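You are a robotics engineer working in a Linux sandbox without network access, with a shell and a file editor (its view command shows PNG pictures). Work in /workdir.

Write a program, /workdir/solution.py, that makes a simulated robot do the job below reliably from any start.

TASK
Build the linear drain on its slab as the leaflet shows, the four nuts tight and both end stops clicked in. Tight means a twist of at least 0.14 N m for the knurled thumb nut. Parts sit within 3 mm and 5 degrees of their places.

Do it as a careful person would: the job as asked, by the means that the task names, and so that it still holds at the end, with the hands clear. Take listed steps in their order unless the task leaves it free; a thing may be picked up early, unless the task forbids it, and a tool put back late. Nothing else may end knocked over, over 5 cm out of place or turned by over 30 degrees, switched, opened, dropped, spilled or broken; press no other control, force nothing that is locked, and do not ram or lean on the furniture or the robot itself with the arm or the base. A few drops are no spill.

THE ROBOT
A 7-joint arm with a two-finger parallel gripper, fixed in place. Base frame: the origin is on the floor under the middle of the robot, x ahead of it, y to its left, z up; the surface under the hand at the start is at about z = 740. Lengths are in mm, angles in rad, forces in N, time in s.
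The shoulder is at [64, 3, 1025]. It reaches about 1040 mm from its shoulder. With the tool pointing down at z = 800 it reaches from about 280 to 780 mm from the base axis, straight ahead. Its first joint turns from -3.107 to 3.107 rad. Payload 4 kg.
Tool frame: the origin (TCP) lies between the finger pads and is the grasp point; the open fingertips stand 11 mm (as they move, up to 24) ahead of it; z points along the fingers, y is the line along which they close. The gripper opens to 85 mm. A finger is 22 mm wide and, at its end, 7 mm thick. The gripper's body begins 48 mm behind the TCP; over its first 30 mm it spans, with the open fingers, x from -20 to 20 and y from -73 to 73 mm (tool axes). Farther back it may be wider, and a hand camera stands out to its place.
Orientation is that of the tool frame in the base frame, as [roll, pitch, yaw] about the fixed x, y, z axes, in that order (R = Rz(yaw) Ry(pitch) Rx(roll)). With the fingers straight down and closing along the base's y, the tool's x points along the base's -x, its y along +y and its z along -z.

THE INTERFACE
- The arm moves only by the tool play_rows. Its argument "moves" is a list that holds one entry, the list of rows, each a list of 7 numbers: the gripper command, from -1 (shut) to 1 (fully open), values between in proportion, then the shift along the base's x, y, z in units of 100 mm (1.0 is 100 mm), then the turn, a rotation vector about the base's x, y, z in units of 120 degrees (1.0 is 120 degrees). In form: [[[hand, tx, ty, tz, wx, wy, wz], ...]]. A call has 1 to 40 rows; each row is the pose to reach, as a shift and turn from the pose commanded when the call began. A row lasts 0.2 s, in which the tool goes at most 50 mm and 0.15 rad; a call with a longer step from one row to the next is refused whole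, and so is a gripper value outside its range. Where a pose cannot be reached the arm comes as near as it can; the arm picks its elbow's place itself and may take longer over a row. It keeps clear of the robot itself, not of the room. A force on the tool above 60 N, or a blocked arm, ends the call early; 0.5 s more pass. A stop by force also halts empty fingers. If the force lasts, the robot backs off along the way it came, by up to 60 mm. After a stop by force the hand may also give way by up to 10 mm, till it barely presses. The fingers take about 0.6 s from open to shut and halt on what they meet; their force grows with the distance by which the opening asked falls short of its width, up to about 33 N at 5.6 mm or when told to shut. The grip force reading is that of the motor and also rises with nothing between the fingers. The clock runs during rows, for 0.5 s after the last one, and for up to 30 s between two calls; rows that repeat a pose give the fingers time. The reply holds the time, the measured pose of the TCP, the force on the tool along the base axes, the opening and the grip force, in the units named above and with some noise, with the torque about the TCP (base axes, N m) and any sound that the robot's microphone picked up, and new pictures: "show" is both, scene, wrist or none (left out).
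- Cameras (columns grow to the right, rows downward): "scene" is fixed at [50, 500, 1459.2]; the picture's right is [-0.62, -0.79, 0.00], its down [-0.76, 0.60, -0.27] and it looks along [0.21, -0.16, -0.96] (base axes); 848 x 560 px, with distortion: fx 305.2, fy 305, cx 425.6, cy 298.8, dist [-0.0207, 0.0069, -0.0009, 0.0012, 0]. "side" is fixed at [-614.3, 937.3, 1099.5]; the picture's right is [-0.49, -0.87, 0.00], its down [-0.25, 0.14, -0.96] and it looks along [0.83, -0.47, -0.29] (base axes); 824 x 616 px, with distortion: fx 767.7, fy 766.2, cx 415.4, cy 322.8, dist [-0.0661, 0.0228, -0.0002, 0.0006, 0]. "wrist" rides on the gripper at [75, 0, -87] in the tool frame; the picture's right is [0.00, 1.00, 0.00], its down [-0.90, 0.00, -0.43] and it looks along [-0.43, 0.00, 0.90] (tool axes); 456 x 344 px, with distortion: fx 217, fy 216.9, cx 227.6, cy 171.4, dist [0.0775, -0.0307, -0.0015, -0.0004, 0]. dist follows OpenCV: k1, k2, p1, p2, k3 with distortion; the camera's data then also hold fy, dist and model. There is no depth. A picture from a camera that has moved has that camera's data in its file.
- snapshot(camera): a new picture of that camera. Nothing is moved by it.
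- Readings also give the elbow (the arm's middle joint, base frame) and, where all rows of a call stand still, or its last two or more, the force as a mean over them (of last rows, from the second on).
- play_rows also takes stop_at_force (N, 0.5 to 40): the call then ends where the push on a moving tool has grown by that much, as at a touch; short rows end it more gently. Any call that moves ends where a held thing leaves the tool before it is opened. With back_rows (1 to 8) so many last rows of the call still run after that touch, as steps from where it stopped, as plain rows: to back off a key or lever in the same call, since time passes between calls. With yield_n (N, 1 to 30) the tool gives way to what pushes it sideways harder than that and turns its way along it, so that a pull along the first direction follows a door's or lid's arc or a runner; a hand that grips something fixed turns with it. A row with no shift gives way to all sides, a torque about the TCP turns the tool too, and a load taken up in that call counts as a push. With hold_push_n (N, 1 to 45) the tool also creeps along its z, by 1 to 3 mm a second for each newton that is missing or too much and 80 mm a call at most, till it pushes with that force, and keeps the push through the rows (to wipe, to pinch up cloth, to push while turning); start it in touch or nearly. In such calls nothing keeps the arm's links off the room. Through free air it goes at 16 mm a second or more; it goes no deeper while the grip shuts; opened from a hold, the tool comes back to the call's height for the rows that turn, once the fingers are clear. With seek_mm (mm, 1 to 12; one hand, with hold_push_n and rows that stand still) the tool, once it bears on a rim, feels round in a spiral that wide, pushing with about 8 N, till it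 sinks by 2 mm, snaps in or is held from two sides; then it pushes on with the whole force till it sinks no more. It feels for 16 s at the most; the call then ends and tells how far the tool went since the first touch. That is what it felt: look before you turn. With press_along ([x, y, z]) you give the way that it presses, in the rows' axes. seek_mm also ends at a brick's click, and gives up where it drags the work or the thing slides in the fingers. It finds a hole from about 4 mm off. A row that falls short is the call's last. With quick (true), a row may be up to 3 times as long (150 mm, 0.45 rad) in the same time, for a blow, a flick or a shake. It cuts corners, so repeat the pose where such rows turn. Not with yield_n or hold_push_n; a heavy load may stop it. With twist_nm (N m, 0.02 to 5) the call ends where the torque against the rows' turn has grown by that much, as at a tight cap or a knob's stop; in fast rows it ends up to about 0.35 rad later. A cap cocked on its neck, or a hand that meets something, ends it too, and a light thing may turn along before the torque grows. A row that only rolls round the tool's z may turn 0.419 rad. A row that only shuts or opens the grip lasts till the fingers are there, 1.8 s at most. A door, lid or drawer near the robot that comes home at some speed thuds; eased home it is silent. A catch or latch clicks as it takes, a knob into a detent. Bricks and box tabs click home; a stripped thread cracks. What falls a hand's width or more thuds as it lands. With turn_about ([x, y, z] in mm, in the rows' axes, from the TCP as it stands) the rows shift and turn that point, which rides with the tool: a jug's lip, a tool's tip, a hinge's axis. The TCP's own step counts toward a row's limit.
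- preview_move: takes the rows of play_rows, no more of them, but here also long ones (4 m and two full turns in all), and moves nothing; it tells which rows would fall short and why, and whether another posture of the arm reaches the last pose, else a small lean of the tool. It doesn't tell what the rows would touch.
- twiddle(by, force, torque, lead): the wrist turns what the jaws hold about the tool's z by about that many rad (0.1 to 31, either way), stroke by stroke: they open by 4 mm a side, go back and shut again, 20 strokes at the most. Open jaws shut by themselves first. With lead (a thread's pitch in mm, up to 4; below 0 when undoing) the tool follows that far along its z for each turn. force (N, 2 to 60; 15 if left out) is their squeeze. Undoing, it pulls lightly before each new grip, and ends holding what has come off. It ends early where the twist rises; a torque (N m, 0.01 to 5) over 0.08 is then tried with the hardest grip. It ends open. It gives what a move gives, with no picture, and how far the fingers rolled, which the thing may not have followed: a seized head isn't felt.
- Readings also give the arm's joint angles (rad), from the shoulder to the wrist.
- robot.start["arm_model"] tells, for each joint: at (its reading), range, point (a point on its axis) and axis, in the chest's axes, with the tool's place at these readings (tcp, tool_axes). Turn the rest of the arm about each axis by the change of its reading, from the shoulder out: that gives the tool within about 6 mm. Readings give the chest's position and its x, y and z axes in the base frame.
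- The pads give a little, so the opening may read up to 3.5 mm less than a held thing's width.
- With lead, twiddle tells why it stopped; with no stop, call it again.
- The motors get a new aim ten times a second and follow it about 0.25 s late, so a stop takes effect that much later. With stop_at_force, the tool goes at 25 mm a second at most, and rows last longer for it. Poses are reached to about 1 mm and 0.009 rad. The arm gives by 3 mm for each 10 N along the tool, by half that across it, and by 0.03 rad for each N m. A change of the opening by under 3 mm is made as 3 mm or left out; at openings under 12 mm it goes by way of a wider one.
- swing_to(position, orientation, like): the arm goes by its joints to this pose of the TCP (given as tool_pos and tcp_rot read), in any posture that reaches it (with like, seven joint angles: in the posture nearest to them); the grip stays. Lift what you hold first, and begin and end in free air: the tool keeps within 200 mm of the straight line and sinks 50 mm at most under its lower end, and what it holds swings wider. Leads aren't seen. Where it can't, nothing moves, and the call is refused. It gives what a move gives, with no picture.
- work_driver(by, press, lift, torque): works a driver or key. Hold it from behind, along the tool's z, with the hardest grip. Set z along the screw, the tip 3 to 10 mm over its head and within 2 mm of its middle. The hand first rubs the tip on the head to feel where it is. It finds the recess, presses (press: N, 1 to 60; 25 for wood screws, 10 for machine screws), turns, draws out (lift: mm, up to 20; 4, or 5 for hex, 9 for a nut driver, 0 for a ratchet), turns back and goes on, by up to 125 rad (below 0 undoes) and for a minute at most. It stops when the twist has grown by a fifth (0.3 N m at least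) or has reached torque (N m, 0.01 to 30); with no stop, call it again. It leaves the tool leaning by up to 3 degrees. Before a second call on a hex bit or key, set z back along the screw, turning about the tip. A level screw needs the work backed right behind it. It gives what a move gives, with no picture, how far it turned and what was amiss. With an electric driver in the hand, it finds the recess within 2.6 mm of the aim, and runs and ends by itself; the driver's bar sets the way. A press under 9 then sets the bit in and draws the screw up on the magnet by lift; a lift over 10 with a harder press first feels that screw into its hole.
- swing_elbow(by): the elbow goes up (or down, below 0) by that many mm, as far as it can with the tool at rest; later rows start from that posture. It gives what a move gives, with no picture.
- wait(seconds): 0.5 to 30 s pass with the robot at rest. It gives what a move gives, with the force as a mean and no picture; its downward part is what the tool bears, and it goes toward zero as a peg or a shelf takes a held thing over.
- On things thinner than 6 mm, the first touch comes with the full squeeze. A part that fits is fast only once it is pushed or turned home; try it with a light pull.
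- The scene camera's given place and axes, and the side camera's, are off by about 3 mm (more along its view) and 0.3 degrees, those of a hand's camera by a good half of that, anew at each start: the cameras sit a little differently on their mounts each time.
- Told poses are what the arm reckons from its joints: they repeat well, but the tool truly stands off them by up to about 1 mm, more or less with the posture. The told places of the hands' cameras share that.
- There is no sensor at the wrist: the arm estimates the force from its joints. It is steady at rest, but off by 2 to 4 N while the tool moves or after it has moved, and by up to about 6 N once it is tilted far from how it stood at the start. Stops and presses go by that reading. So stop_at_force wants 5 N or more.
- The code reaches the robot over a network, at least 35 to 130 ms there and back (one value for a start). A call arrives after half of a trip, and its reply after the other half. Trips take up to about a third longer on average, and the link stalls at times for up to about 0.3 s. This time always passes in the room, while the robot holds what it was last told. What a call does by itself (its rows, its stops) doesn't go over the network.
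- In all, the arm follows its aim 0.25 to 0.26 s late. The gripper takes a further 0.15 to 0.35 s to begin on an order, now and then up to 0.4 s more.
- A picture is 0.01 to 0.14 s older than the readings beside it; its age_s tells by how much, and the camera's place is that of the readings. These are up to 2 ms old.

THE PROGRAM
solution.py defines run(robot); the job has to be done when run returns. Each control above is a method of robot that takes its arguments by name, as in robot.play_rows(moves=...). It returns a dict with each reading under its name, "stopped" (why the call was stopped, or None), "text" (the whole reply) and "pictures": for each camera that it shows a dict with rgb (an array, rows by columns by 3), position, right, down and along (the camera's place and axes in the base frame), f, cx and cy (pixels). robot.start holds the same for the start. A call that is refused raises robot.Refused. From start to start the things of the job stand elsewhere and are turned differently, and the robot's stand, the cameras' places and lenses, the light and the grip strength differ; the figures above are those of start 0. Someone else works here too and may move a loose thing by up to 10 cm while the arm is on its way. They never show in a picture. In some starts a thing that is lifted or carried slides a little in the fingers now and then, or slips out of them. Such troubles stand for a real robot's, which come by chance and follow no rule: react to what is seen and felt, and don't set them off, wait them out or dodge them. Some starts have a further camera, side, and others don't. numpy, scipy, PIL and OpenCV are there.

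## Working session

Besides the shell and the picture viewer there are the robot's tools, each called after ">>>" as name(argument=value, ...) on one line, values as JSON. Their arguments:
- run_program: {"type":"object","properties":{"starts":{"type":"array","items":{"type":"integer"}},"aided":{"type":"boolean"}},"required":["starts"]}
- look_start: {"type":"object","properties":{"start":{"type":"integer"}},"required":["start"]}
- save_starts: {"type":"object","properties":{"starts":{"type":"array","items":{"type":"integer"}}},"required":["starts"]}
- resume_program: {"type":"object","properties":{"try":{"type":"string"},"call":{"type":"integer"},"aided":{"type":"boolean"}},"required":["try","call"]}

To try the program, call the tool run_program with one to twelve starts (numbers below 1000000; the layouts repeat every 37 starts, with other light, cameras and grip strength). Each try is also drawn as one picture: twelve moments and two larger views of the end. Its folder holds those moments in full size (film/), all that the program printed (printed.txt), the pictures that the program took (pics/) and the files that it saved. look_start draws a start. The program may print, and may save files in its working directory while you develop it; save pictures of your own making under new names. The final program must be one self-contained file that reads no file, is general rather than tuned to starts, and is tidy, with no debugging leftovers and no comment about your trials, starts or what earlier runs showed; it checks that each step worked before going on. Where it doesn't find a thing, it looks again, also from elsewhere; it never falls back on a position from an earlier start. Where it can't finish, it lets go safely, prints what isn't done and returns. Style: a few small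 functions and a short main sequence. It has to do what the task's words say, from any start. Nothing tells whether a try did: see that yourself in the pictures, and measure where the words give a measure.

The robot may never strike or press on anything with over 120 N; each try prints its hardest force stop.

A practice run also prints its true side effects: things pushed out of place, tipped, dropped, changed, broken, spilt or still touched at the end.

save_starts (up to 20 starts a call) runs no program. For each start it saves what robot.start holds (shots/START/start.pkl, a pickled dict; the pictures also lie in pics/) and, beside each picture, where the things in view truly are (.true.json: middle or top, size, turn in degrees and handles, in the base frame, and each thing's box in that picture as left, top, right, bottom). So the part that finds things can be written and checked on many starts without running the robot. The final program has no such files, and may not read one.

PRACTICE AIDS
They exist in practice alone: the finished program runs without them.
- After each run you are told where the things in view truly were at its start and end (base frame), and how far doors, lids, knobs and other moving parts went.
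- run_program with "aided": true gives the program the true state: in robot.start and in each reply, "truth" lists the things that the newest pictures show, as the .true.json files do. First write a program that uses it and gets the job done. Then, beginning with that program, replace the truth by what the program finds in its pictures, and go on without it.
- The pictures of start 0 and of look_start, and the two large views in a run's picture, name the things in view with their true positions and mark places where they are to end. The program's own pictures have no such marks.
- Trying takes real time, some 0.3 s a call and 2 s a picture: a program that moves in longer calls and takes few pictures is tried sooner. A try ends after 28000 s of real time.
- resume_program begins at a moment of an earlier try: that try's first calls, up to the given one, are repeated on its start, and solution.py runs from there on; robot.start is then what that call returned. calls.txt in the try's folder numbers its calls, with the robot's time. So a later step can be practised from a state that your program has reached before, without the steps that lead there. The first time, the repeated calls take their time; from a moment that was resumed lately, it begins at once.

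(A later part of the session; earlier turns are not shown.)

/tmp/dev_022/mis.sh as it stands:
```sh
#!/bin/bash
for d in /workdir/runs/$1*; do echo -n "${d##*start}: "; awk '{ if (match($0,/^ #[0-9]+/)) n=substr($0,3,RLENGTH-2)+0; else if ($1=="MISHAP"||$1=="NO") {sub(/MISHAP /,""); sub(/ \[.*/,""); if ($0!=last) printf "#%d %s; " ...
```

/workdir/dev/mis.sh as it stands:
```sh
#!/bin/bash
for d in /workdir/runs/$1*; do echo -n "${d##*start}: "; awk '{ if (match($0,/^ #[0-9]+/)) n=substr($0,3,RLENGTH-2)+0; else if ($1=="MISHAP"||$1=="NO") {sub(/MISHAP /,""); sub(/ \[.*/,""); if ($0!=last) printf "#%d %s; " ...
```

>>> run_program(starts=[140,17,143,144,145,146,147,148,149,150,151,152])

```text
start 140: the program ran to its end; ended at 1907 s after 523 calls; force stops 0; side effects: none; picture: runs/029_start140/film.png
truly, at the start (base frame, mm): outlet seal middle [541.0, 251.0, 763.0], turned -45.0 degrees; height sleeve middle [388.0, 203.0, 748.0], turned 73.0 degrees; height sleeve middle [693.0, 181.0, 768.0], turned -62.0 degrees; height sleeve middle [534.0, 98.0, 768.0], turned -45.0 degrees; height sleeve middle [578.0, 30.0, 768.0], turned 49.0 degrees; drain channel middle [172.0, 693.0, 776.0], turned 48.0 degrees; support bridge middle [667.0, 244.0, 766.0], turned 42.0 degrees; support bridge middle [827.0, 241.0, 748.0], turned 90.0 degrees; odour trap middle [594.0, 198.0, 765.0], turned -45.0 degrees; hair sieve middle [695.0, 92.0, 757.0], turned -148.0 degrees; tile carrier middle [238.0, 593.0, 756.0], turned 45.0 degrees; stone strip middle [647.0, 357.0, 758.0], turned 45.0 degrees; stone strip middle [700.0, 304.0, 758.0], turned 45.0 degrees; stone strip middle [753.0, 251.0, 758.0], turned 45.0 degrees; knurled thumb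 nut middle [489.0, 211.0, 766.0], turned -45.0 degrees; knurled thumb nut middle [528.0, 172.0, 766.0], turned -45.0 degrees
truly, at the end (base frame, mm): outlet seal middle [396.0, 452.0, 779.0], turned -22.0 degrees; height sleeve middle [295.0, 471.0, 776.0], turned -166.0 degrees; height sleeve middle [495.0, 433.0, 776.0], turned -57.0 degrees; height sleeve middle [375.0, 552.0, 776.0], turned -38.0 degrees; height sleeve middle [415.0, 351.0, 776.0], turned 91.0 degrees; drain channel middle [397.0, 452.0, 795.0], turned 135.0 degrees; support bridge middle [667.0, 244.0, 766.0], turned 42.0 degrees; support bridge middle [827.0, 241.0, 748.0], turned 90.0 degrees; odour trap middle [594.0, 198.0, 765.0], turned -45.0 degrees; hair sieve middle [695.0, 92.0, 757.0], turned -148.0 degrees; tile carrier middle [185.0, 584.0, 756.0], turned 45.0 degrees; stone strip middle [647.0, 357.0, 758.0], turned 45.0 degrees; stone strip middle [700.0, 304.0, 758.0], turned 45.0 degrees; stone strip middle [753.0, 251.0, 758.0], turned 45.0 degrees; knurled thumb nut middle [496.0, 432.0, 809.0], turned -51.0 degrees; knurled thumb nut middle [415.0, 352.0, 809.0], turned -49.0 degrees
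Trying again, as the nut is not in the fingers.
Trying again, as the end stop is not in the fingers.
Trying again, as the end stop is not in the fingers.
Trying again, as the end stop is not in the fingers.
Trying again, as the end stop is not in the fingers.
Trying again, as the end stop is not in the fingers.
Trying again, as the end stop is not in the fingers.
Trying again, as the end stop is not in the fingers.
Trying again, as the end stop is not in the fingers.
Trying again, as the end stop is not in the fingers.
Trying again, as the end stop is not in the fingers.
Stopped, as the end stop is not in the fingers. Not done: end stop, trap, sieve, bridge, bridge, carrier, strip, strip, strip.

start 17: the program ran to its end; ended at 1919 s after 543 calls; force stops 0; side effects: none; picture: runs/029_start17/film.png
truly, at the start (base frame, mm): outlet seal middle [506.0, 357.0, 763.0], turned -45.0 degrees; height sleeve middle [580.0, 130.0, 748.0], turned 36.0 degrees; height sleeve middle [673.0, 283.0, 768.0], turned 166.0 degrees; height sleeve middle [555.0, 124.0, 756.0], turned 97.0 degrees; height sleeve middle [517.0, 210.0, 768.0], turned -45.0 degrees; drain channel middle [112.0, 802.0, 779.0], turned 46.0 degrees; support bridge middle [628.0, 334.0, 766.0], turned -45.0 degrees; support bridge middle [471.0, 156.0, 748.0], turned 121.0 degrees; odour trap middle [571.0, 296.0, 765.0], turned 121.0 degrees; hair sieve middle [612.0, 251.0, 767.0], turned -45.0 degrees; tile carrier middle [199.0, 719.0, 756.0], turned 46.0 degrees; stone strip middle [612.0, 463.0, 758.0], turned 45.0 degrees; stone strip middle [665.0, 410.0, 758.0], turned 45.0 degrees; stone strip middle [718.0, 357.0, 758.0], turned 45.0 degrees; knurled thumb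 nut middle [453.0, 317.0, 766.0], turned -45.0 degrees; knurled thumb nut middle [493.0, 278.0, 766.0], turned -45.0 degrees
truly, at the end (base frame, mm): outlet seal middle [360.0, 559.0, 779.0], turned -23.0 degrees; height sleeve middle [260.0, 577.0, 776.0], turned -103.0 degrees; height sleeve middle [461.0, 538.0, 776.0], turned -165.0 degrees; height sleeve middle [340.0, 658.0, 776.0], turned 150.0 degrees; height sleeve middle [381.0, 458.0, 776.0], turned -15.0 degrees; drain channel middle [360.0, 559.0, 795.0], turned 135.0 degrees; support bridge middle [410.0, 510.0, 809.0], turned -45.0 degrees; support bridge middle [310.0, 609.0, 809.0], turned 135.0 degrees; odour trap middle [360.0, 559.0, 790.0], turned 130.0 degrees; hair sieve middle [361.0, 558.0, 803.0], turned -16.0 degrees; tile carrier middle [360.0, 561.0, 823.0], turned 135.0 degrees; stone strip middle [361.0, 560.0, 829.0], turned 135.0 degrees; stone strip middle [304.0, 617.0, 829.0], turned 135.0 degrees; stone strip middle [419.0, 503.0, 829.0], turned 135.0 degrees; knurled thumb nut middle [260.0, 577.0, 809.0], turned -35.0 degrees; knurled thumb nut middle [380.0, 458.0, 809.0], turned -31.0 degrees
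Trying again, as the trap is not in the fingers.
The drain is built.

start 143: the program ran to its end; ended at 1897 s after 545 calls; force stops 0; side effects: none; picture: runs/029_start143/film.png
truly, at the start (base frame, mm): outlet seal middle [271.0, 175.0, 759.0], turned -25.0 degrees; height sleeve middle [600.0, 158.0, 748.0], turned 44.0 degrees; height sleeve middle [361.0, 274.0, 768.0], turned -160.0 degrees; height sleeve middle [353.0, 97.0, 768.0], turned 172.0 degrees; height sleeve middle [524.0, 149.0, 768.0], turned 141.0 degrees; drain channel middle [10.0, 704.0, 779.0], turned 42.0 degrees; support bridge middle [434.0, 84.0, 766.0], turned 118.0 degrees; support bridge middle [550.0, 189.0, 766.0], turned -44.0 degrees; odour trap middle [393.0, 231.0, 765.0], turned 30.0 degrees; hair sieve middle [474.0, 135.0, 767.0], turned 50.0 degrees; tile carrier middle [91.0, 616.0, 756.0], turned 42.0 degrees; stone strip middle [490.0, 357.0, 758.0], turned 46.0 degrees; stone strip middle [544.0, 305.0, 758.0], turned 46.0 degrees; stone strip middle [599.0, 253.0, 758.0], turned 46.0 degrees; knurled thumb nut middle [335.0, 208.0, 766.0], turned -44.0 degrees; knurled thumb nut middle [376.0, 169.0, 766.0], turned -44.0 degrees
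truly, at the end (base frame, mm): outlet seal middle [255.0, 452.0, 779.0], turned -12.0 degrees; height sleeve middle [154.0, 473.0, 776.0], turned -17.0 degrees; height sleeve middle [234.0, 553.0, 776.0], turned -169.0 degrees; height sleeve middle [275.0, 352.0, 776.0], turned -145.0 degrees; height sleeve middle [355.0, 432.0, 776.0], turned 166.0 degrees; drain channel middle [255.0, 452.0, 795.0], turned 135.0 degrees; support bridge middle [304.0, 402.0, 809.0], turned 135.0 degrees; support bridge middle [205.0, 500.0, 809.0], turned -45.0 degrees; odour trap middle [254.0, 452.0, 790.0], turned 38.0 degrees; hair sieve middle [255.0, 452.0, 803.0], turned 96.0 degrees; tile carrier middle [254.0, 452.0, 823.0], turned 135.0 degrees; stone strip middle [254.0, 451.0, 829.0], turned 135.0 degrees; stone strip middle [197.0, 508.0, 829.0], turned 135.0 degrees; stone strip middle [311.0, 393.0, 829.0], turned 135.0 degrees; knurled thumb nut middle [235.0, 553.0, 809.0], turned -26.0 degrees; knurled thumb nut middle [355.0, 433.0, 809.0], turned -31.0 degrees
Trying again, as the strip is not in the fingers.
The drain is built.

start 144: the program ran to its end; ended at 1846 s after 527 calls; force stops 0; side effects: none; picture: runs/029_start144/film.png
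truly, at the start (base frame, mm): outlet seal middle [448.0, 333.0, 763.0], turned 26.0 degrees; height sleeve middle [334.0, 225.0, 748.0], turned -123.0 degrees; height sleeve middle [400.0, 206.0, 768.0], turned 54.0 degrees; height sleeve middle [469.0, 93.0, 748.0], turned -30.0 degrees; height sleeve middle [512.0, 137.0, 768.0], turned -56.0 degrees; drain channel middle [63.0, 758.0, 779.0], turned 44.0 degrees; support bridge middle [593.0, 298.0, 766.0], turned -45.0 degrees; support bridge middle [640.0, 243.0, 766.0], turned 113.0 degrees; odour trap middle [523.0, 269.0, 765.0], turned -45.0 degrees; hair sieve middle [590.0, 185.0, 767.0], turned 84.0 degrees; tile carrier middle [147.0, 671.0, 756.0], turned 44.0 degrees; stone strip middle [576.0, 428.0, 758.0], turned 45.0 degrees; stone strip middle [629.0, 375.0, 758.0], turned 45.0 degrees; stone strip middle [682.0, 322.0, 758.0], turned 45.0 degrees; knurled thumb nut middle [418.0, 282.0, 766.0], turned -45.0 degrees; knurled thumb nut middle [457.0, 243.0, 766.0], turned -45.0 degrees
truly, at the end (base frame, mm): outlet seal middle [325.0, 523.0, 779.0], turned 38.0 degrees; height sleeve middle [226.0, 543.0, 776.0], turned 165.0 degrees; height sleeve middle [345.0, 422.0, 776.0], turned 79.0 degrees; height sleeve middle [306.0, 623.0, 776.0], turned 118.0 degrees; height sleeve middle [426.0, 502.0, 776.0], turned -13.0 degrees; drain channel middle [325.0, 524.0, 795.0], turned 135.0 degrees; support bridge middle [276.0, 574.0, 809.0], turned -45.0 degrees; support bridge middle [375.0, 475.0, 809.0], turned 135.0 degrees; odour trap middle [326.0, 524.0, 790.0], turned -38.0 degrees; hair sieve middle [325.0, 524.0, 803.0], turned 125.0 degrees; tile carrier middle [327.0, 524.0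, 823.0], turned 135.0 degrees; stone strip middle [385.0, 466.0, 829.0], turned 135.0 degrees; stone strip middle [328.0, 524.0, 829.0], turned 135.0 degrees; stone strip middle [271.0, 582.0, 829.0], turned 135.0 degrees; knurled thumb nut middle [225.0, 543.0, 809.0], turned -32.0 degrees; knurled thumb nut middle [345.0, 422.0, 809.0], turned -34.0 degrees
The drain is built.

start 145: the program ran to its end; ended at 1925 s after 557 calls; force stops 0; side effects: none; picture: runs/029_start145/film.png
truly, at the start (base frame, mm): outlet seal middle [306.0, 291.0, 758.0], turned -158.0 degrees; height sleeve middle [394.0, 162.0, 748.0], turned -30.0 degrees; height sleeve middle [332.0, 337.0, 748.0], turned 47.0 degrees; height sleeve middle [470.0, 132.0, 768.0], turned 68.0 degrees; height sleeve middle [558.0, 180.0, 748.0], turned -145.0 degrees; drain channel middle [52.0, 809.0, 779.0], turned 46.0 degrees; support bridge middle [547.0, 313.0, 766.0], turned 60.0 degrees; support bridge middle [597.0, 294.0, 766.0], turned -45.0 degrees; odour trap middle [488.0, 304.0, 765.0], turned -45.0 degrees; hair sieve middle [507.0, 223.0, 767.0], turned -25.0 degrees; tile carrier middle [139.0, 726.0, 756.0], turned 46.0 degrees; stone strip middle [541.0, 463.0, 758.0], turned 45.0 degrees; stone strip middle [594.0, 410.0, 758.0], turned 45.0 degrees; stone strip middle [647.0, 357.0, 758.0], turned 45.0 degrees; knurled thumb nut middle [383.0, 317.0, 766.0], turned -45.0 degrees; knurled thumb nut middle [422.0, 278.0, 766.0], turned -45.0 degrees
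truly, at the end (base frame, mm): outlet seal middle [289.0, 559.0, 779.0], turned -102.0 degrees; height sleeve middle [310.0, 459.0, 776.0], turned 105.0 degrees; height sleeve middle [189.0, 579.0, 776.0], turned 157.0 degrees; height sleeve middle [390.0, 539.0, 776.0], turned 102.0 degrees; height sleeve middle [269.0, 659.0, 776.0], turned -15.0 degrees; drain channel middle [289.0, 559.0, 795.0], turned 135.0 degrees; support bridge middle [339.0, 510.0, 809.0], turned 135.0 degrees; support bridge middle [240.0, 609.0, 809.0], turned -45.0 degrees; odour trap middle [289.0, 560.0, 790.0], turned -31.0 degrees; hair sieve middle [290.0, 559.0, 803.0], turned 5.0 degrees; tile carrier middle [289.0, 561.0, 823.0], turned 135.0 degrees; stone strip middle [347.0, 503.0, 829.0], turned 135.0 degrees; stone strip middle [289.0, 561.0, 829.0], turned 134.0 degrees; stone strip middle [232.0, 618.0, 829.0], turned 135.0 degrees; knurled thumb nut middle [310.0, 458.0, 809.0], turned -50.0 degrees; knurled thumb nut middle [390.0, 539.0, 809.0], turned -39.0 degrees
The drain is built.

start 146: the program ran to its end; ended at 1841 s after 513 calls; force stops 0; side effects: none; picture: runs/029_start146/film.png
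truly, at the start (base frame, mm): outlet seal middle [400.0, 251.0, 763.0], turned -45.0 degrees; height sleeve middle [410.0, 61.0, 768.0], turned 179.0 degrees; height sleeve middle [298.0, 178.0, 768.0], turned 14.0 degrees; height sleeve middle [387.0, 113.0, 768.0], turned -47.0 degrees; height sleeve middle [463.0, 4.0, 748.0], turned -149.0 degrees; drain channel middle [19.0, 708.0, 779.0], turned 46.0 degrees; support bridge middle [522.0, 228.0, 766.0], turned -45.0 degrees; support bridge middle [561.0, 188.0, 766.0], turned -45.0 degrees; odour trap middle [455.0, 187.0, 765.0], turned -138.0 degrees; hair sieve middle [559.0, 94.0, 757.0], turned 38.0 degrees; tile carrier middle [105.0, 625.0, 756.0], turned 46.0 degrees; stone strip middle [506.0, 357.0, 758.0], turned 45.0 degrees; stone strip middle [559.0, 304.0, 758.0], turned 45.0 degrees; stone strip middle [612.0, 251.0, 758.0], turned 45.0 degrees; knurled thumb nut middle [347.0, 211.0, 766.0], turned -45.0 degrees; knurled thumb nut middle [387.0, 172.0, 766.0], turned -45.0 degrees
truly, at the end (base frame, mm): outlet seal middle [254.0, 452.0, 779.0], turned -16.0 degrees; height sleeve middle [275.0, 351.0, 776.0], turned -138.0 degrees; height sleeve middle [355.0, 432.0, 776.0], turned 48.0 degrees; height sleeve middle [235.0, 552.0, 776.0], turned 15.0 degrees; height sleeve middle [155.0, 472.0, 776.0], turned 78.0 degrees; drain channel middle [254.0, 453.0, 795.0], turned 135.0 degrees; support bridge middle [205.0, 501.0, 809.0], turned -45.0 degrees; support bridge middle [305.0, 403.0, 809.0], turned -45.0 degrees; odour trap middle [255.0, 452.0, 790.0], turned -115.0 degrees; hair sieve middle [254.0, 451.0, 803.0], turned 180.0 degrees; tile carrier middle [254.0, 453.0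, 823.0], turned 136.0 degrees; stone strip middle [311.0, 397.0, 829.0], turned 136.0 degrees; stone strip middle [196.0, 509.0, 829.0], turned 136.0 degrees; stone strip middle [253.0, 453.0, 829.0], turned 135.0 degrees; knurled thumb nut middle [355.0, 432.0, 809.0], turned -47.0 degrees; knurled thumb nut middle [275.0, 352.0, 809.0], turned -32.0 degrees
The drain is built.

start 147: the program ran to its end; ended at 2319 s after 715 calls; force stops 0; side effects: none; picture: runs/029_start147/film.png
truly, at the start (base frame, mm): outlet seal middle [400.0, 322.0, 763.0], turned -45.0 degrees; height sleeve middle [611.0, 234.0, 748.0], turned 46.0 degrees; height sleeve middle [260.0, 261.0, 748.0], turned 60.0 degrees; height sleeve middle [533.0, 293.0, 768.0], turned -97.0 degrees; height sleeve middle [482.0, 149.0, 768.0], turned 45.0 degrees; drain channel middle [-7.0, 771.0, 779.0], turned 45.0 degrees; support bridge middle [308.0, 218.0, 760.0], turned -16.0 degrees; support bridge middle [561.0, 259.0, 766.0], turned -45.0 degrees; odour trap middle [453.0, 269.0, 765.0], turned -45.0 degrees; hair sieve middle [517.0, 190.0, 767.0], turned -174.0 degrees; tile carrier middle [78.0, 686.0, 756.0], turned 45.0 degrees; stone strip middle [506.0, 428.0, 758.0], turned 45.0 degrees; stone strip middle [559.0, 375.0, 758.0], turned 45.0 degrees; stone strip middle [612.0, 322.0, 758.0], turned 45.0 degrees; knurled thumb nut middle [320.0, 329.0, 754.0], turned 162.0 degrees; knurled thumb nut middle [387.0, 243.0, 766.0], turned -45.0 degrees
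truly, at the end (base frame, mm): outlet seal middle [255.0, 524.0, 779.0], turned -20.0 degrees; height sleeve middle [155.0, 543.0, 776.0], turned 13.0 degrees; height sleeve middle [235.0, 623.0, 776.0], turned -28.0 degrees; height sleeve middle [275.0, 423.0, 776.0], turned -67.0 degrees; height sleeve middle [356.0, 502.0, 776.0], turned 113.0 degrees; drain channel middle [255.0, 524.0, 795.0], turned 135.0 degrees; support bridge middle [206.0, 573.0, 809.0], turned -45.0 degrees; support bridge middle [305.0, 474.0, 809.0], turned -46.0 degrees; odour trap middle [255.0, 523.0, 790.0], turned -30.0 degrees; hair sieve middle [256.0, 523.0, 803.0], turned -141.0 degrees; tile carrier middle [256.0, 524.0, 823.0], turned 135.0 degrees; stone strip middle [313.0, 466.0, 829.0], turned 135.0 degrees; stone strip middle [255.0, 524.0, 829.0], turned 134.0 degrees; stone strip middle [199.0, 581.0, 829.0], turned 135.0 degrees; knurled thumb nut middle [155.0, 543.0, 809.0], turned 95.0 degrees; knurled thumb nut middle [356.0, 503.0, 809.0], turned -6.0 degrees
Trying again, as the sleeve has moved.
Trying again, as the carrier is not in the fingers.
Trying again, as the carrier is not in the fingers.
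Trying again, as the carrier is not in the fingers.
Trying again, as the carrier is not in the fingers.
Trying again, as the strip is not in the fingers.
The drain is built.

start 148: the program ran to its end; ended at 1983 s after 564 calls; force stops 0; side effects: none; picture: runs/029_start148/film.png
truly, at the start (base frame, mm): outlet seal middle [312.0, 330.0, 763.0], turned 62.0 degrees; height sleeve middle [231.0, 237.0, 768.0], turned 31.0 degrees; height sleeve middle [282.0, 209.0, 768.0], turned -45.0 degrees; height sleeve middle [305.0, 170.0, 768.0], turned -62.0 degrees; height sleeve middle [368.0, 113.0, 768.0], turned 87.0 degrees; drain channel middle [-81.0, 747.0, 779.0], turned 43.0 degrees; support bridge middle [451.0, 298.0, 766.0], turned -45.0 degrees; support bridge middle [520.0, 234.0, 760.0], turned 90.0 degrees; odour trap middle [382.0, 269.0, 765.0], turned -45.0 degrees; hair sieve middle [435.0, 216.0, 767.0], turned -45.0 degrees; tile carrier middle [2.0, 659.0, 756.0], turned 43.0 degrees; stone strip middle [435.0, 428.0, 758.0], turned 45.0 degrees; stone strip middle [488.0, 375.0, 758.0], turned 45.0 degrees; stone strip middle [549.0, 299.0, 758.0], turned -38.0 degrees; knurled thumb nut middle [276.0, 282.0, 766.0], turned -45.0 degrees; knurled thumb nut middle [334.0, 236.0, 763.0], turned 11.0 degrees
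truly, at the end (base frame, mm): outlet seal middle [184.0, 523.0, 779.0], turned 72.0 degrees; height sleeve middle [84.0, 544.0, 776.0], turned 71.0 degrees; height sleeve middle [284.0, 504.0, 776.0], turned -29.0 degrees; height sleeve middle [164.0, 624.0, 776.0], turned -16.0 degrees; height sleeve middle [204.0, 423.0, 776.0], turned 146.0 degrees; drain channel middle [184.0, 523.0, 795.0], turned 135.0 degrees; support bridge middle [234.0, 474.0, 809.0], turned -45.0 degrees; support bridge middle [134.0, 572.0, 809.0], turned 135.0 degrees; odour trap middle [185.0, 523.0, 790.0], turned -41.0 degrees; hair sieve middle [184.0, 523.0, 803.0], turned -8.0 degrees; tile carrier middle [184.0, 523.0, 823.0], turned 136.0 degrees; stone strip middle [242.0, 466.0, 829.0], turned 136.0 degrees; stone strip middle [184.0, 523.0, 829.0], turned 136.0 degrees; stone strip middle [127.0, 578.0, 829.0], turned -45.0 degrees; knurled thumb nut middle [284.0, 503.0, 809.0], turned -54.0 degrees; knurled thumb nut middle [84.0, 543.0, 809.0], turned -22.0 degrees
Trying again, as the bridge is not in the fingers.
Trying again, as the strip is not in the fingers.
The drain is built.

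start 149: the program ran to its end; ended at 1774 s after 482 calls; force stops 0; side effects: none; picture: runs/029_start149/film.png
truly, at the start (base frame, mm): outlet seal middle [470.0, 180.0, 763.0], turned -45.0 degrees; height sleeve middle [485.0, 266.0, 756.0], turned 72.0 degrees; height sleeve middle [424.0, 67.0, 768.0], turned -45.0 degrees; height sleeve middle [504.0, -29.0, 768.0], turned -128.0 degrees; height sleeve middle [604.0, 33.0, 756.0], turned -175.0 degrees; drain channel middle [56.0, 600.0, 779.0], turned 44.0 degrees; support bridge middle [593.0, 157.0, 766.0], turned -45.0 degrees; support bridge middle [632.0, 117.0, 766.0], turned -45.0 degrees; odour trap middle [366.0, 98.0, 765.0], turned -161.0 degrees; hair sieve middle [576.0, 74.0, 767.0], turned -45.0 degrees; tile carrier middle [191.0, 568.0, 756.0], turned -140.0 degrees; stone strip middle [576.0, 286.0, 758.0], turned 45.0 degrees; stone strip middle [629.0, 233.0, 758.0], turned 45.0 degrees; stone strip middle [682.0, 180.0, 758.0], turned 45.0 degrees; knurled thumb nut middle [418.0, 141.0, 766.0], turned -45.0 degrees; knurled thumb nut middle [457.0, 101.0, 766.0], turned -45.0 degrees
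truly, at the end (base frame, mm): outlet seal middle [325.0, 382.0, 779.0], turned -13.0 degrees; height sleeve middle [225.0, 402.0, 776.0], turned 170.0 degrees; height sleeve middle [345.0, 282.0, 776.0], turned -14.0 degrees; height sleeve middle [425.0, 362.0, 776.0], turned -88.0 degrees; height sleeve middle [305.0, 482.0, 776.0], turned -97.0 degrees; drain channel middle [325.0, 382.0, 795.0], turned 135.0 degrees; support bridge middle [276.0, 432.0, 809.0], turned -45.0 degrees; support bridge middle [375.0, 333.0, 809.0], turned -45.0 degrees; odour trap middle [325.0, 381.0, 790.0], turned -136.0 degrees; hair sieve middle [325.0, 381.0, 803.0], turned -1.0 degrees; tile carrier middle [325.0, 383.0, 823.0], turned -45.0 degrees; stone strip middle [269.0, 440.0, 829.0], turned 136.0 degrees; stone strip middle [325.0, 384.0, 829.0], turned 136.0 degrees; stone strip middle [384.0, 326.0, 829.0], turned -45.0 degrees; knurled thumb nut middle [305.0, 482.0, 809.0], turned -23.0 degrees; knurled thumb nut middle [425.0, 362.0, 809.0], turned -29.0 degrees
The drain is built.

start 150: the program ran to its end; ended at 1839 s after 524 calls; force stops 0; side effects: none; picture: runs/029_start150/film.png
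truly, at the start (base frame, mm): outlet seal middle [400.0, 322.0, 763.0], turned -45.0 degrees; height sleeve middle [286.0, 261.0, 768.0], turned 7.0 degrees; height sleeve middle [453.0, 107.0, 768.0], turned -64.0 degrees; height sleeve middle [422.0, 414.0, 756.0], turned -96.0 degrees; height sleeve middle [389.0, 194.0, 768.0], turned -41.0 degrees; drain channel middle [-14.0, 751.0, 779.0], turned 44.0 degrees; support bridge middle [522.0, 298.0, 766.0], turned -45.0 degrees; support bridge middle [561.0, 259.0, 766.0], turned -45.0 degrees; odour trap middle [453.0, 269.0, 765.0], turned -45.0 degrees; hair sieve middle [519.0, 192.0, 767.0], turned 45.0 degrees; tile carrier middle [32.0, 638.0, 756.0], turned -135.0 degrees; stone strip middle [506.0, 428.0, 758.0], turned 45.0 degrees; stone strip middle [559.0, 375.0, 758.0], turned 45.0 degrees; stone strip middle [612.0, 322.0, 758.0], turned 45.0 degrees; knurled thumb nut middle [347.0, 282.0, 766.0], turned -45.0 degrees; knurled thumb nut middle [387.0, 243.0, 766.0], turned -45.0 degrees
truly, at the end (base frame, mm): outlet seal middle [254.0, 523.0, 779.0], turned -17.0 degrees; height sleeve middle [235.0, 623.0, 776.0], turned 36.0 degrees; height sleeve middle [274.0, 423.0, 776.0], turned -14.0 degrees; height sleeve middle [155.0, 543.0, 776.0], turned -3.0 degrees; height sleeve middle [354.0, 503.0, 776.0], turned -5.0 degrees; drain channel middle [254.0, 522.0, 795.0], turned 135.0 degrees; support bridge middle [205.0, 572.0, 809.0], turned -45.0 degrees; support bridge middle [304.0, 473.0, 809.0], turned -45.0 degrees; odour trap middle [254.0, 522.0, 790.0], turned -33.0 degrees; hair sieve middle [255.0, 521.0, 803.0], turned 79.0 degrees; tile carrier middle [255.0, 523.0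, 823.0], turned -45.0 degrees; stone strip middle [314.0, 465.0, 829.0], turned 135.0 degrees; stone strip middle [256.0, 523.0, 829.0], turned 135.0 degrees; stone strip middle [198.0, 580.0, 829.0], turned 135.0 degrees; knurled thumb nut middle [235.0, 623.0, 809.0], turned -37.0 degrees; knurled thumb nut middle [355.0, 503.0, 809.0], turned -34.0 degrees
Trying again, as the strip is not in the fingers.
The drain is built.

start 151: the program ran to its end; ended at 1839 s after 509 calls; force stops 0; side effects: none; picture: runs/029_start151/film.png
truly, at the start (base frame, mm): outlet seal middle [435.0, 286.0, 763.0], turned -45.0 degrees; height sleeve middle [603.0, 148.0, 748.0], turned 44.0 degrees; height sleeve middle [435.0, 124.0, 768.0], turned -93.0 degrees; height sleeve middle [303.0, 253.0, 748.0], turned -138.0 degrees; height sleeve middle [361.0, 156.0, 756.0], turned -57.0 degrees; drain channel middle [28.0, 728.0, 779.0], turned 44.0 degrees; support bridge middle [557.0, 263.0, 766.0], turned -45.0 degrees; support bridge middle [597.0, 223.0, 766.0], turned -45.0 degrees; odour trap middle [488.0, 233.0, 765.0], turned -45.0 degrees; hair sieve middle [541.0, 180.0, 767.0], turned -45.0 degrees; tile carrier middle [112.0, 641.0, 756.0], turned 44.0 degrees; stone strip middle [541.0, 392.0, 758.0], turned 45.0 degrees; stone strip middle [594.0, 339.0, 758.0], turned 45.0 degrees; stone strip middle [647.0, 286.0, 758.0], turned 45.0 degrees; knurled thumb nut middle [383.0, 247.0, 766.0], turned -45.0 degrees; knurled thumb nut middle [422.0, 207.0, 766.0], turned -45.0 degrees
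truly, at the end (base frame, mm): outlet seal middle [290.0, 487.0, 779.0], turned -25.0 degrees; height sleeve middle [190.0, 507.0, 776.0], turned -60.0 degrees; height sleeve middle [390.0, 467.0, 776.0], turned -48.0 degrees; height sleeve middle [270.0, 588.0, 776.0], turned -104.0 degrees; height sleeve middle [310.0, 387.0, 776.0], turned -29.0 degrees; drain channel middle [290.0, 487.0, 795.0], turned 134.0 degrees; support bridge middle [241.0, 537.0, 809.0], turned -46.0 degrees; support bridge middle [339.0, 437.0, 809.0], turned -46.0 degrees; odour trap middle [291.0, 487.0, 790.0], turned -28.0 degrees; hair sieve middle [291.0, 487.0, 803.0], turned -15.0 degrees; tile carrier middle [290.0, 487.0, 823.0], turned 134.0 degrees; stone strip middle [289.0, 487.0, 829.0], turned 134.0 degrees; stone strip middle [233.0, 546.0, 829.0], turned 134.0 degrees; stone strip middle [348.0, 429.0, 829.0], turned 134.0 degrees; knurled thumb nut middle [391.0, 467.0, 809.0], turned -50.0 degrees; knurled thumb nut middle [310.0, 387.0, 809.0], turned -32.0 degrees
The drain is built.

start 152: the program ran to its end; ended at 2084 s after 612 calls; force stops 0; side effects: none; picture: runs/029_start152/film.png
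truly, at the start (base frame, mm): outlet seal middle [506.0, 216.0, 763.0], turned -45.0 degrees; height sleeve middle [564.0, 373.0, 748.0], turned 42.0 degrees; height sleeve middle [414.0, 165.0, 768.0], turned -136.0 degrees; height sleeve middle [499.0, 63.0, 768.0], turned -45.0 degrees; height sleeve middle [453.0, 63.0, 756.0], turned -135.0 degrees; drain channel middle [124.0, 673.0, 779.0], turned 44.0 degrees; support bridge middle [628.0, 192.0, 766.0], turned -45.0 degrees; support bridge middle [650.0, 168.0, 766.0], turned -54.0 degrees; odour trap middle [559.0, 163.0, 765.0], turned -45.0 degrees; hair sieve middle [643.0, 65.0, 759.0], turned 0.0 degrees; tile carrier middle [207.0, 587.0, 756.0], turned 44.0 degrees; stone strip middle [612.0, 322.0, 758.0], turned 45.0 degrees; stone strip middle [665.0, 269.0, 758.0], turned 45.0 degrees; stone strip middle [718.0, 216.0, 758.0], turned 45.0 degrees; knurled thumb nut middle [453.0, 176.0, 766.0], turned -45.0 degrees; knurled thumb nut middle [493.0, 136.0, 766.0], turned -45.0 degrees
truly, at the end (base frame, mm): outlet seal middle [361.0, 417.0, 779.0], turned -8.0 degrees; height sleeve middle [261.0, 436.0, 776.0], turned -76.0 degrees; height sleeve middle [381.0, 316.0, 776.0], turned -123.0 degrees; height sleeve middle [462.0, 397.0, 776.0], turned -9.0 degrees; height sleeve middle [341.0, 517.0, 776.0], turned -90.0 degrees; drain channel middle [360.0, 418.0, 795.0], turned 135.0 degrees; support bridge middle [411.0, 369.0, 809.0], turned -45.0 degrees; support bridge middle [310.0, 468.0, 809.0], turned -45.0 degrees; odour trap middle [361.0, 417.0, 790.0], turned -23.0 degrees; hair sieve middle [361.0, 417.0, 803.0], turned 126.0 degrees; tile carrier middle [361.0, 418.0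, 823.0], turned 135.0 degrees; stone strip middle [304.0, 475.0, 829.0], turned 135.0 degrees; stone strip middle [362.0, 417.0, 829.0], turned 135.0 degrees; stone strip middle [418.0, 361.0, 829.0], turned -45.0 degrees; knurled thumb nut middle [461.0, 397.0, 809.0], turned -49.0 degrees; knurled thumb nut middle [380.0, 316.0, 809.0], turned -36.0 degrees
Trying again, as the carrier is not fast in its seat.
Trying again, as the carrier is not fast in its seat.
The drain is built.
```

```bash
cd /workdir/dev; ls; ./mis.sh 029 2>&1 | head -80
```

```text
__pycache__
build.py
cam.py
cols.pkl
devlog.py
dv.py
e1.py
e10.py
e11.py
e2.py
e3.py
e4.py
e5.py
e6.py
e7.py
e8.py
e9.py
ed.py
ev.sh
kin.py
last.sh
leaf.py
lg.sh
m1.png
m2.png
m3.png
measure.py
mis.sh
mont.py
nuts.py
o1.txt
o2.txt
o3.txt
o4.txt
ortho.py
p1_geo.py
p2_shapes.py
p3_view.py
p4_find.py
p5_arm.py
p6_bench.py
p7_grasp.py
p8_hand.py
p9_job.py
r_a.py
r_survey.py
resume.txt
stats.py
t0.py
t1.py
t10.py
t11.py
t12.py
t13.py
t14.py
t15.py
t16.py
t17.py
t18.py
t19.py
t2.py
t20.py
t21.py
t22.py
t23.py
t24.py
t25.py
t26.py
t27.py
t28.py
t29.py
t3.py
t30.py
t31.py
t32.py
t33.py
t34.py
t35.py
t36.py
t37.py
t38.py
t39.py
t4.py
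t40.py
t41.py
t42.py
t43.py
t44.py
t45.py
t46.py
t47.py
t48.py
t49.py
t5.py
t50.py
t51.py
t52.py
t53.py
t54.py
t55.py
t56.py
t57.py
t58.py
t59.py
t6.py
t60.py
t61.py
t62.py
t63.py
t64.py
t7.py
t8.py
t9.py
x.py
140: #276 the nut is not in the fingers; #366 the end stop is not in the fingers; +#412 NO GRASP <end stop; #432 the end stop is not in the fingers; ++++++++
143: #484 the strip is not in the fingers; 
144: 
145: 
146: 
147: #113 the sleeve has moved; #509 the carrier is not in the fingers; ++#572 NO GRASP <carrier; #585 the carrier is not in the fingers; #634 the strip is not in the fingers; 
148: #424 the bridge is not in the fingers; #510 the strip is not in the fingers; 
149: 
150: #482 the strip is not in the fingers; 
151: 
152: #472 the carrier is not fast in its seat; +
17: #295 NO GRASP <end stop; #350 the trap is not in the fingers; 
```

```bash
cd /workdir/dev; cat ev.sh; cat lg.sh; W=170 bash ev.sh 029_start140 340 480 | head -90
```

```text
ev () 
{ 
    awk -v a=$2 -v b=$3 '{ if (match($0,/^ #[0-9]+/)) n=substr($0,3,RLENGTH-2)+0; else if (n>=a && n<=b) print n, $0 }' /workdir/runs/$1/log.txt | cut -c1-${W:-210}
}
ev "$@"
#!/bin/bash
# compact log: lg.sh folder from to [all]
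awk -v a=$2 -v b=$3 '{ if (match($0,/^ #[0-9]+/)) n=substr($0,3,RLENGTH-2)+0; if (n>=a && n<=b) print }' /workdir/runs/$1/log.txt | sed -E 's/play_rows //; s/ q \[[^]]*\]//; s/mean force: \[[^]]*\]//; s/([0-9]\.[0-9])0 /\1 /g' | { if [ -z "$4" ]; then grep -v "'show': 'wrist'"; else cat; fi; } | cut -c1-${W:-330}
342 inspected nut [-1.02 -0.52 1.44 -0.] 0.93
342 heard 
356 pressed 0.13
357 short [-0.22 0.04 4.93]
357 STATE 357 built 10 loose 10 cpu 119
359 refit <bridge [667.9 244.4 767.5] z[0. -0. 1.] x42.3 s0.61> [0.56 0.45 0.03 0. 0. 0.04]
359 refit <trap [594.5 198.6 767.2] z[0. -0. 1.] x3.6 s0.88> [0.82 0.24 0.07 0. 0. -0.06]
359 refit <end stop [584.1 307.2 769.7] z[-0. 0. 1.] x134.7 s0.92> [0.03 -0.12 -0.26 -0. -0. -0.05]
359 refit <end stop [624.3 267.2 769.7] z[0. -0. 1.] x136.0 s0.74> [0.92 -0.76 -0.03 0. 0. 0.74]
359 building <end stop [584.1 307.2 769.7] z[-0. 0. 1.] x134.7 s0.92> 0.03 24 24 44.71 45.47
361 refit <end stop [584.4 307. 769.7] z[0. -0. 1.] x135.1 s0.86> [0.24 -0.14 0.03 0. 0. 0.36]
361 refit <end stop [584.3 307.1 769.7] z[-0. 0. 1.] x134.8 s0.94> [-0.11 0.03 -0.02 -0. -0. -0.31]
366 MISHAP the end stop is not in the fingers
370 relocated [-0.41 -0.65 0.03 -0. -0. 0.06] 0.87
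372 inspected end stop [1.72 -1.09 0.02 -0.18] 0.39
374 inspected end stop [2.46 0.23 -0.01 0.24] 0.45
378 found end stop [522.5 353.7 777.4] 0.36 <end stop [522.6 355.4 766.4] z[-0.7 0.72 -0.] x-45.7 s0.66>
378 found end stop [459.5 490.2 777.4] 0.32 <end stop [460.3 489.9 789.6] z[0.53 -0.24 0.81] x61.5 s0.57>
378 found end stop [400. 388.7 777.4] 0.31 <end stop [415. 399.1 847.9] z[0.37 -0.32 0.87] x42.3 s0.72>
378 found end stop [305.5 437.7 777.4] 0.31 <end stop [312.6 434.9 789.3] z[0.27 -0.5 0.82] x29.2 s0.57>
378 found end stop [407. 546.2 777.4] 0.30 <end stop [405.7 553.4 791.3] z[0.5 -0.73 0.46] x45.2 s0.77>
378 found end stop [431.5 378.2 836.48] 0.27 <end stop [416.4 397.8 848.6] z[0.39 -0.35 0.85] x42.0 s0.72>
378 found end stop [449. 339.7 777.4] 0.26 <end stop [432.1 357.6 814.3] z[0.7 0.71 -0.] x-134.6 s0.59>
378 found end stop [365. 444.7 836.48] 0.24 <end stop [379.9 428.8 824.1] z[-0.34 0.35 0.87] x48.8 s0.63>
378 found end stop [519. 423.7 777.4] 0.24 <end stop [515.6 413.5 791.4] z[-0.71 0.71 -0.] x-44.9 s0.63>
380 refit <bridge [667.7 244.3 767.4] z[-0. 0. 1.] x42.4 s0.79> [-0.21 -0.09 -0.01 -0. -0. 0.07]
380 refit <end stop [623.8 267.3 769.7] z[-0. 0. 1.] x134.8 s0.90> [-0.52 0.11 -0.01 -0. -0. -1.15]
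380 building <end stop [623.8 267.3 769.7] z[-0. 0. 1.] x134.8 s0.90> 2.57 17 24 44.82 45.47
382 refit <end stop [623.8 267.6 769.7] z[0. -0. 1.] x135.1 s0.84> [-0.04 0.24 0.03 0. 0. 0.25]
382 refit <end stop [623.7 267.5 769.7] z[-0. 0. 1.] x135.1 s0.91> [-0.01 -0.09 -0.02 -0. -0. 0.03]
388 held end stop [0.37 0.06 -0.51 -0.31] 0.58 [0.37 0.06 -0.51 -0.31] 0.58
388 host [-0.34 -0.59 -0.05 -0.12] 0.62 1156.18
390 lowered [-0.22 -0.07 0.19]
391 pushed [0.38 -0.07 -1.31]
393 short [0.01 0.02 19.63]
395 inspected end stop [0.21 0.69 0. -0.16] 0.84
395 heard snap
398 pressed 0.05
399 short [-0.31 0.31 5.6]
399 STATE 399 built 11 loose 9 cpu 134
401 anew <end stop [406.2 555.8 791.1] z[0.61 -0.66 0.45] x53.0 s0.46> <end stop [416.2 556.1 789.] z[-0.48 0.38 0.79] x45.3 s0.77>
401 refit <end stop [416.2 556.1 789.] z[-0.48 0.38 0.79] x45.3 s0.77> [10.46 2.65 -2.29 -75.29 -60.58 -20.86]
401 turning <end stop [416.2 556.1 789.] z[-0.48 0.38 0.79] x45.3 s0.77> 4.73 10 17 tool [0.7 0.71 0.09 -0.13 0.24 -0.96] <end stop [552.5 267.1 769.7] z[-0. 0. 1.] x15.2
403 refit <end stop [416.1 555.5 789.] z[-0.49 0.37 0.79] x44.8 s0.78> [-0.07 -0.61 -0.02 1.19 -0.68 -0.43]
403 refit <end stop [416.3 555.9 788.8] z[-0.47 0.37 0.8] x45.4 s0.68> [0.25 0.43 -0.16 -0.39 1.45 0.64]
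406 MISHAP the end stop is not in the fingers
410 relocated [-0.4 -0.55 0.03 0. -0. 0.08] 0.88
412 anew <end stop [416.9 557.3 788.8] z[-0.46 0.41 0.79] x45.2 s0.68> <end stop [404.4 569.7 789.2] z[0.38 -0.43 0.82] x45.2 s0.77>
412 refit <end stop [404.4 569.7 789.2] z[0.38 -0.43 0.82] x45.2 s0.77> [-11.97 13.76 0.36 48.52 52.23 4.38]
412 NO GRASP <end stop [404.4 569.7 789.2] z[0.38 -0.43 0.82] x45.2 s0.77>
414 anew <carrier [238.6 594.5 757.4] z[0. -0. 1.] x45.0 s0.93> <carrier [238.6 594.5 757.4] z[-0. -0. 1.] x45.0 s0.93>
414 refit <carrier [238.6 594.5 757.4] z[0. -0. 1.] x45.0 s0.93> [0.05 0.43 -0.02 0. 0. 0.22]
414 turning <carrier [238.6 594.5 757.4] z[0. -0. 1.] x45.0 s0.93> 3.83 46 56 tool [0.71 -0.71 -0. -0. 0. -1.] <carrier [186. 584.9 757.6] z[-0. 0. 1.] x45.2 s1.00> [0. -
416 refit <carrier [239.1 595.2 757.3] z[-0. 0. 1.] x45.3 s0.84> [0.56 0.77 -0.04 -0. -0. 0.38]
416 refit <carrier [238.6 594.5 756.9] z[0. -0. 1.] x45.0 s0.96> [-0.48 -0.76 -0.47 0. 0. -0.31]
427 anew <end stop [404.4 570. 789.] z[0.4 -0.44 0.8] x45.2 s0.65> <end stop [412. 562.5 789.5] z[0.39 -0.43 0.81] x45.1 s0.79>
427 refit <end stop [412. 562.5 789.5] z[0.39 -0.43 0.81] x45.1 s0.79> [7.67 -7.14 0.29 0.44 0.57 -0.05]
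427 turning <end stop [412. 562.5 789.5] z[0.39 -0.43 0.81] x45.1 s0.79> 3.43 10 15 tool [-0.71 -0.71 -0.04 -0.27 0.32 -0.91] <end stop [552.5 267.1 769.7] z[-0. 0. 1.] x
429 refit <end stop [411.6 561.6 788.8] z[0.38 -0.46 0.8] x45.2 s0.74> [-0.47 -0.97 -0.69 1.64 -0.85 0.15]
429 refit <end stop [411.2 562.1 788.2] z[0.38 -0.46 0.8] x45.2 s0.68> [-0.39 0.5 -0.54 0.35 0.09 0.03]
432 MISHAP the end stop is not in the fingers
436 relocated [-0.36 -0.42 -0.02 -0. -0. 0.08] 0.88
438 anew <end stop [411.7 562.6 788.] z[0.42 -0.46 0.78] x45.3 s0.63> <end stop [414.9 559.7 784.8] z[-0.24 0.19 0.95] x45.3 s0.80>
438 refit <end stop [414.9 559.7 784.8] z[-0.24 0.19 0.95] x45.3 s0.80> [3.73 -2.41 -3.42 -39.22 -37.17 -3.04]
438 turning <end stop [414.9 559.7 784.8] z[-0.24 0.19 0.95] x45.3 s0.80> 3.21 51 65 tool [0.67 -0.68 0.31 0.21 -0.22 -0.95] <end stop [552.5 267.1 769.7] z[-0. 0. 1.] x1
440 refit <end stop [416.9 561. 784.2] z[-0.24 0.13 0.96] x52.5 s0.54> [1.95 1.35 -0.63 1.75 1.73 7.34]
440 refit <end stop [415.7 559.2 778.6] z[-0.02 -0.03 1.] x45.2 s0.67> [-1.15 -1.76 -5.61 10.14 11.86 -6.55]
443 MISHAP the end stop is not in the fingers
447 relocated [-0.27 -0.53 0.05 0. -0. 0.07] 0.88
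449 anew <end stop [415.8 559.2 778.8] z[-0.02 -0.02 1.] x45.2 s0.81> <end stop [418.7 556. 784.2] z[-0.25 0.2 0.95] x45.2 s0.78>
449 refit <end stop [415.8 559.2 778.8] z[-0.02 -0.02 1.] x45.2 s0.81> [0.05 -0.04 0.22 -0.53 0.19 -0.04]
449 turning <end stop [415.8 559.2 778.8] z[-0.02 -0.02 1.] x45.2 s0.81> 1.84 51 65 tool [0.71 -0.7 -0. -0. 0. -1.] <end stop [506. 189.1 769.7] z[-0. 0. 1.] x15.2 s1.00>
451 refit <end stop [416. 559.7 777.4] z[0. 0. 1.] x44.9 s0.52> [0.2 0.49 -1.39 -1.36 1.23 -0.34]
451 refit <end stop [415.6 558.7 777.4] z[-0. -0. 1.] x45.2 s0.52> [-0.33 -0.97 -0.04 0. -0. 0.37]
454 MISHAP the end stop is not in the fingers
458 relocated [-0.32 -0.44 -0.03 0. -0. 0.07] 0.88
460 anew <end stop [415.3 558.7 777.4] z[0. 0. 1.] x45.2 s0.64> <end stop [430.6 543.7 788.9] z[-0.46 0.42 0.78] x45.2 s0.79>
460 refit <end stop [430.6 543.7 788.9] z[-0.46 0.42 0.78] x45.2 s0.79> [15. -14.99 11.55 -25.84 -28.8 -0.69]
460 turning <end stop [430.6 543.7 788.9] z[-0.46 0.42 0.78] x45.2 s0.79> 2.60 10 24 tool [0.7 0.71 0.04 0.21 -0.16 -0.97] <end stop [591.8 119.4 769.7] z[-0. 0. 1.] x-13
462 refit <end stop [430.2 542.8 790.3] z[-0.46 0.39 0.8] x44.9 s0.66> [-0.47 -0.89 1.36 2.47 0.15 -0.22]
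462 refit <end stop [430.3 544. 791.1] z[-0.44 0.4 0.8] x45.2 s0.69> [0.11 1.15 0.86 -0.81 1.52 0.33]
465 MISHAP the end stop is not in the fingers
469 relocated [-0.36 -0.63 -0. -0. -0. 0.06] 0.88
471 anew <end stop [429.3 545.1 791.7] z[-0.4 0.36 0.84] x45.2 s0.65> <end stop [420.1 554.5 789.2] z[-0.4 0.36 0.84] x45.3 s0.76>
471 refit <end stop [420.1 554.5 789.2] z[-0.4 0.36 0.84] x45.3 s0.76> [-10.16 10.48 -1.97 2.74 2.88 0.23]
471 turning <end stop [420.1 554.5 789.2] z[-0.4 0.36 0.84] x45.3 s0.76> 2.85 10 24 tool [-0.7 -0.71 -0.03 0.02 0.02 -1.] <end stop [506. 189.1 769.7] z[-0. 0. 1.] x105.2
473 refit <end stop [419.3 554.2 789.5] z[-0.37 0.3 0.88] x45.2 s0.78> [-0.82 -0.25 0.33 3.9 2.35 0.04]
473 refit <end stop [420.1 553.8 790.1] z[-0.34 0.34 0.88] x44.5 s0.58> [0.78 -0.44 0.6 -2.32 1.55 -0.68]
476 MISHAP the end stop is not in the fingers
480 relocated [-0.47 -0.66 -0. 0. -0. 0.08] 0.88
```

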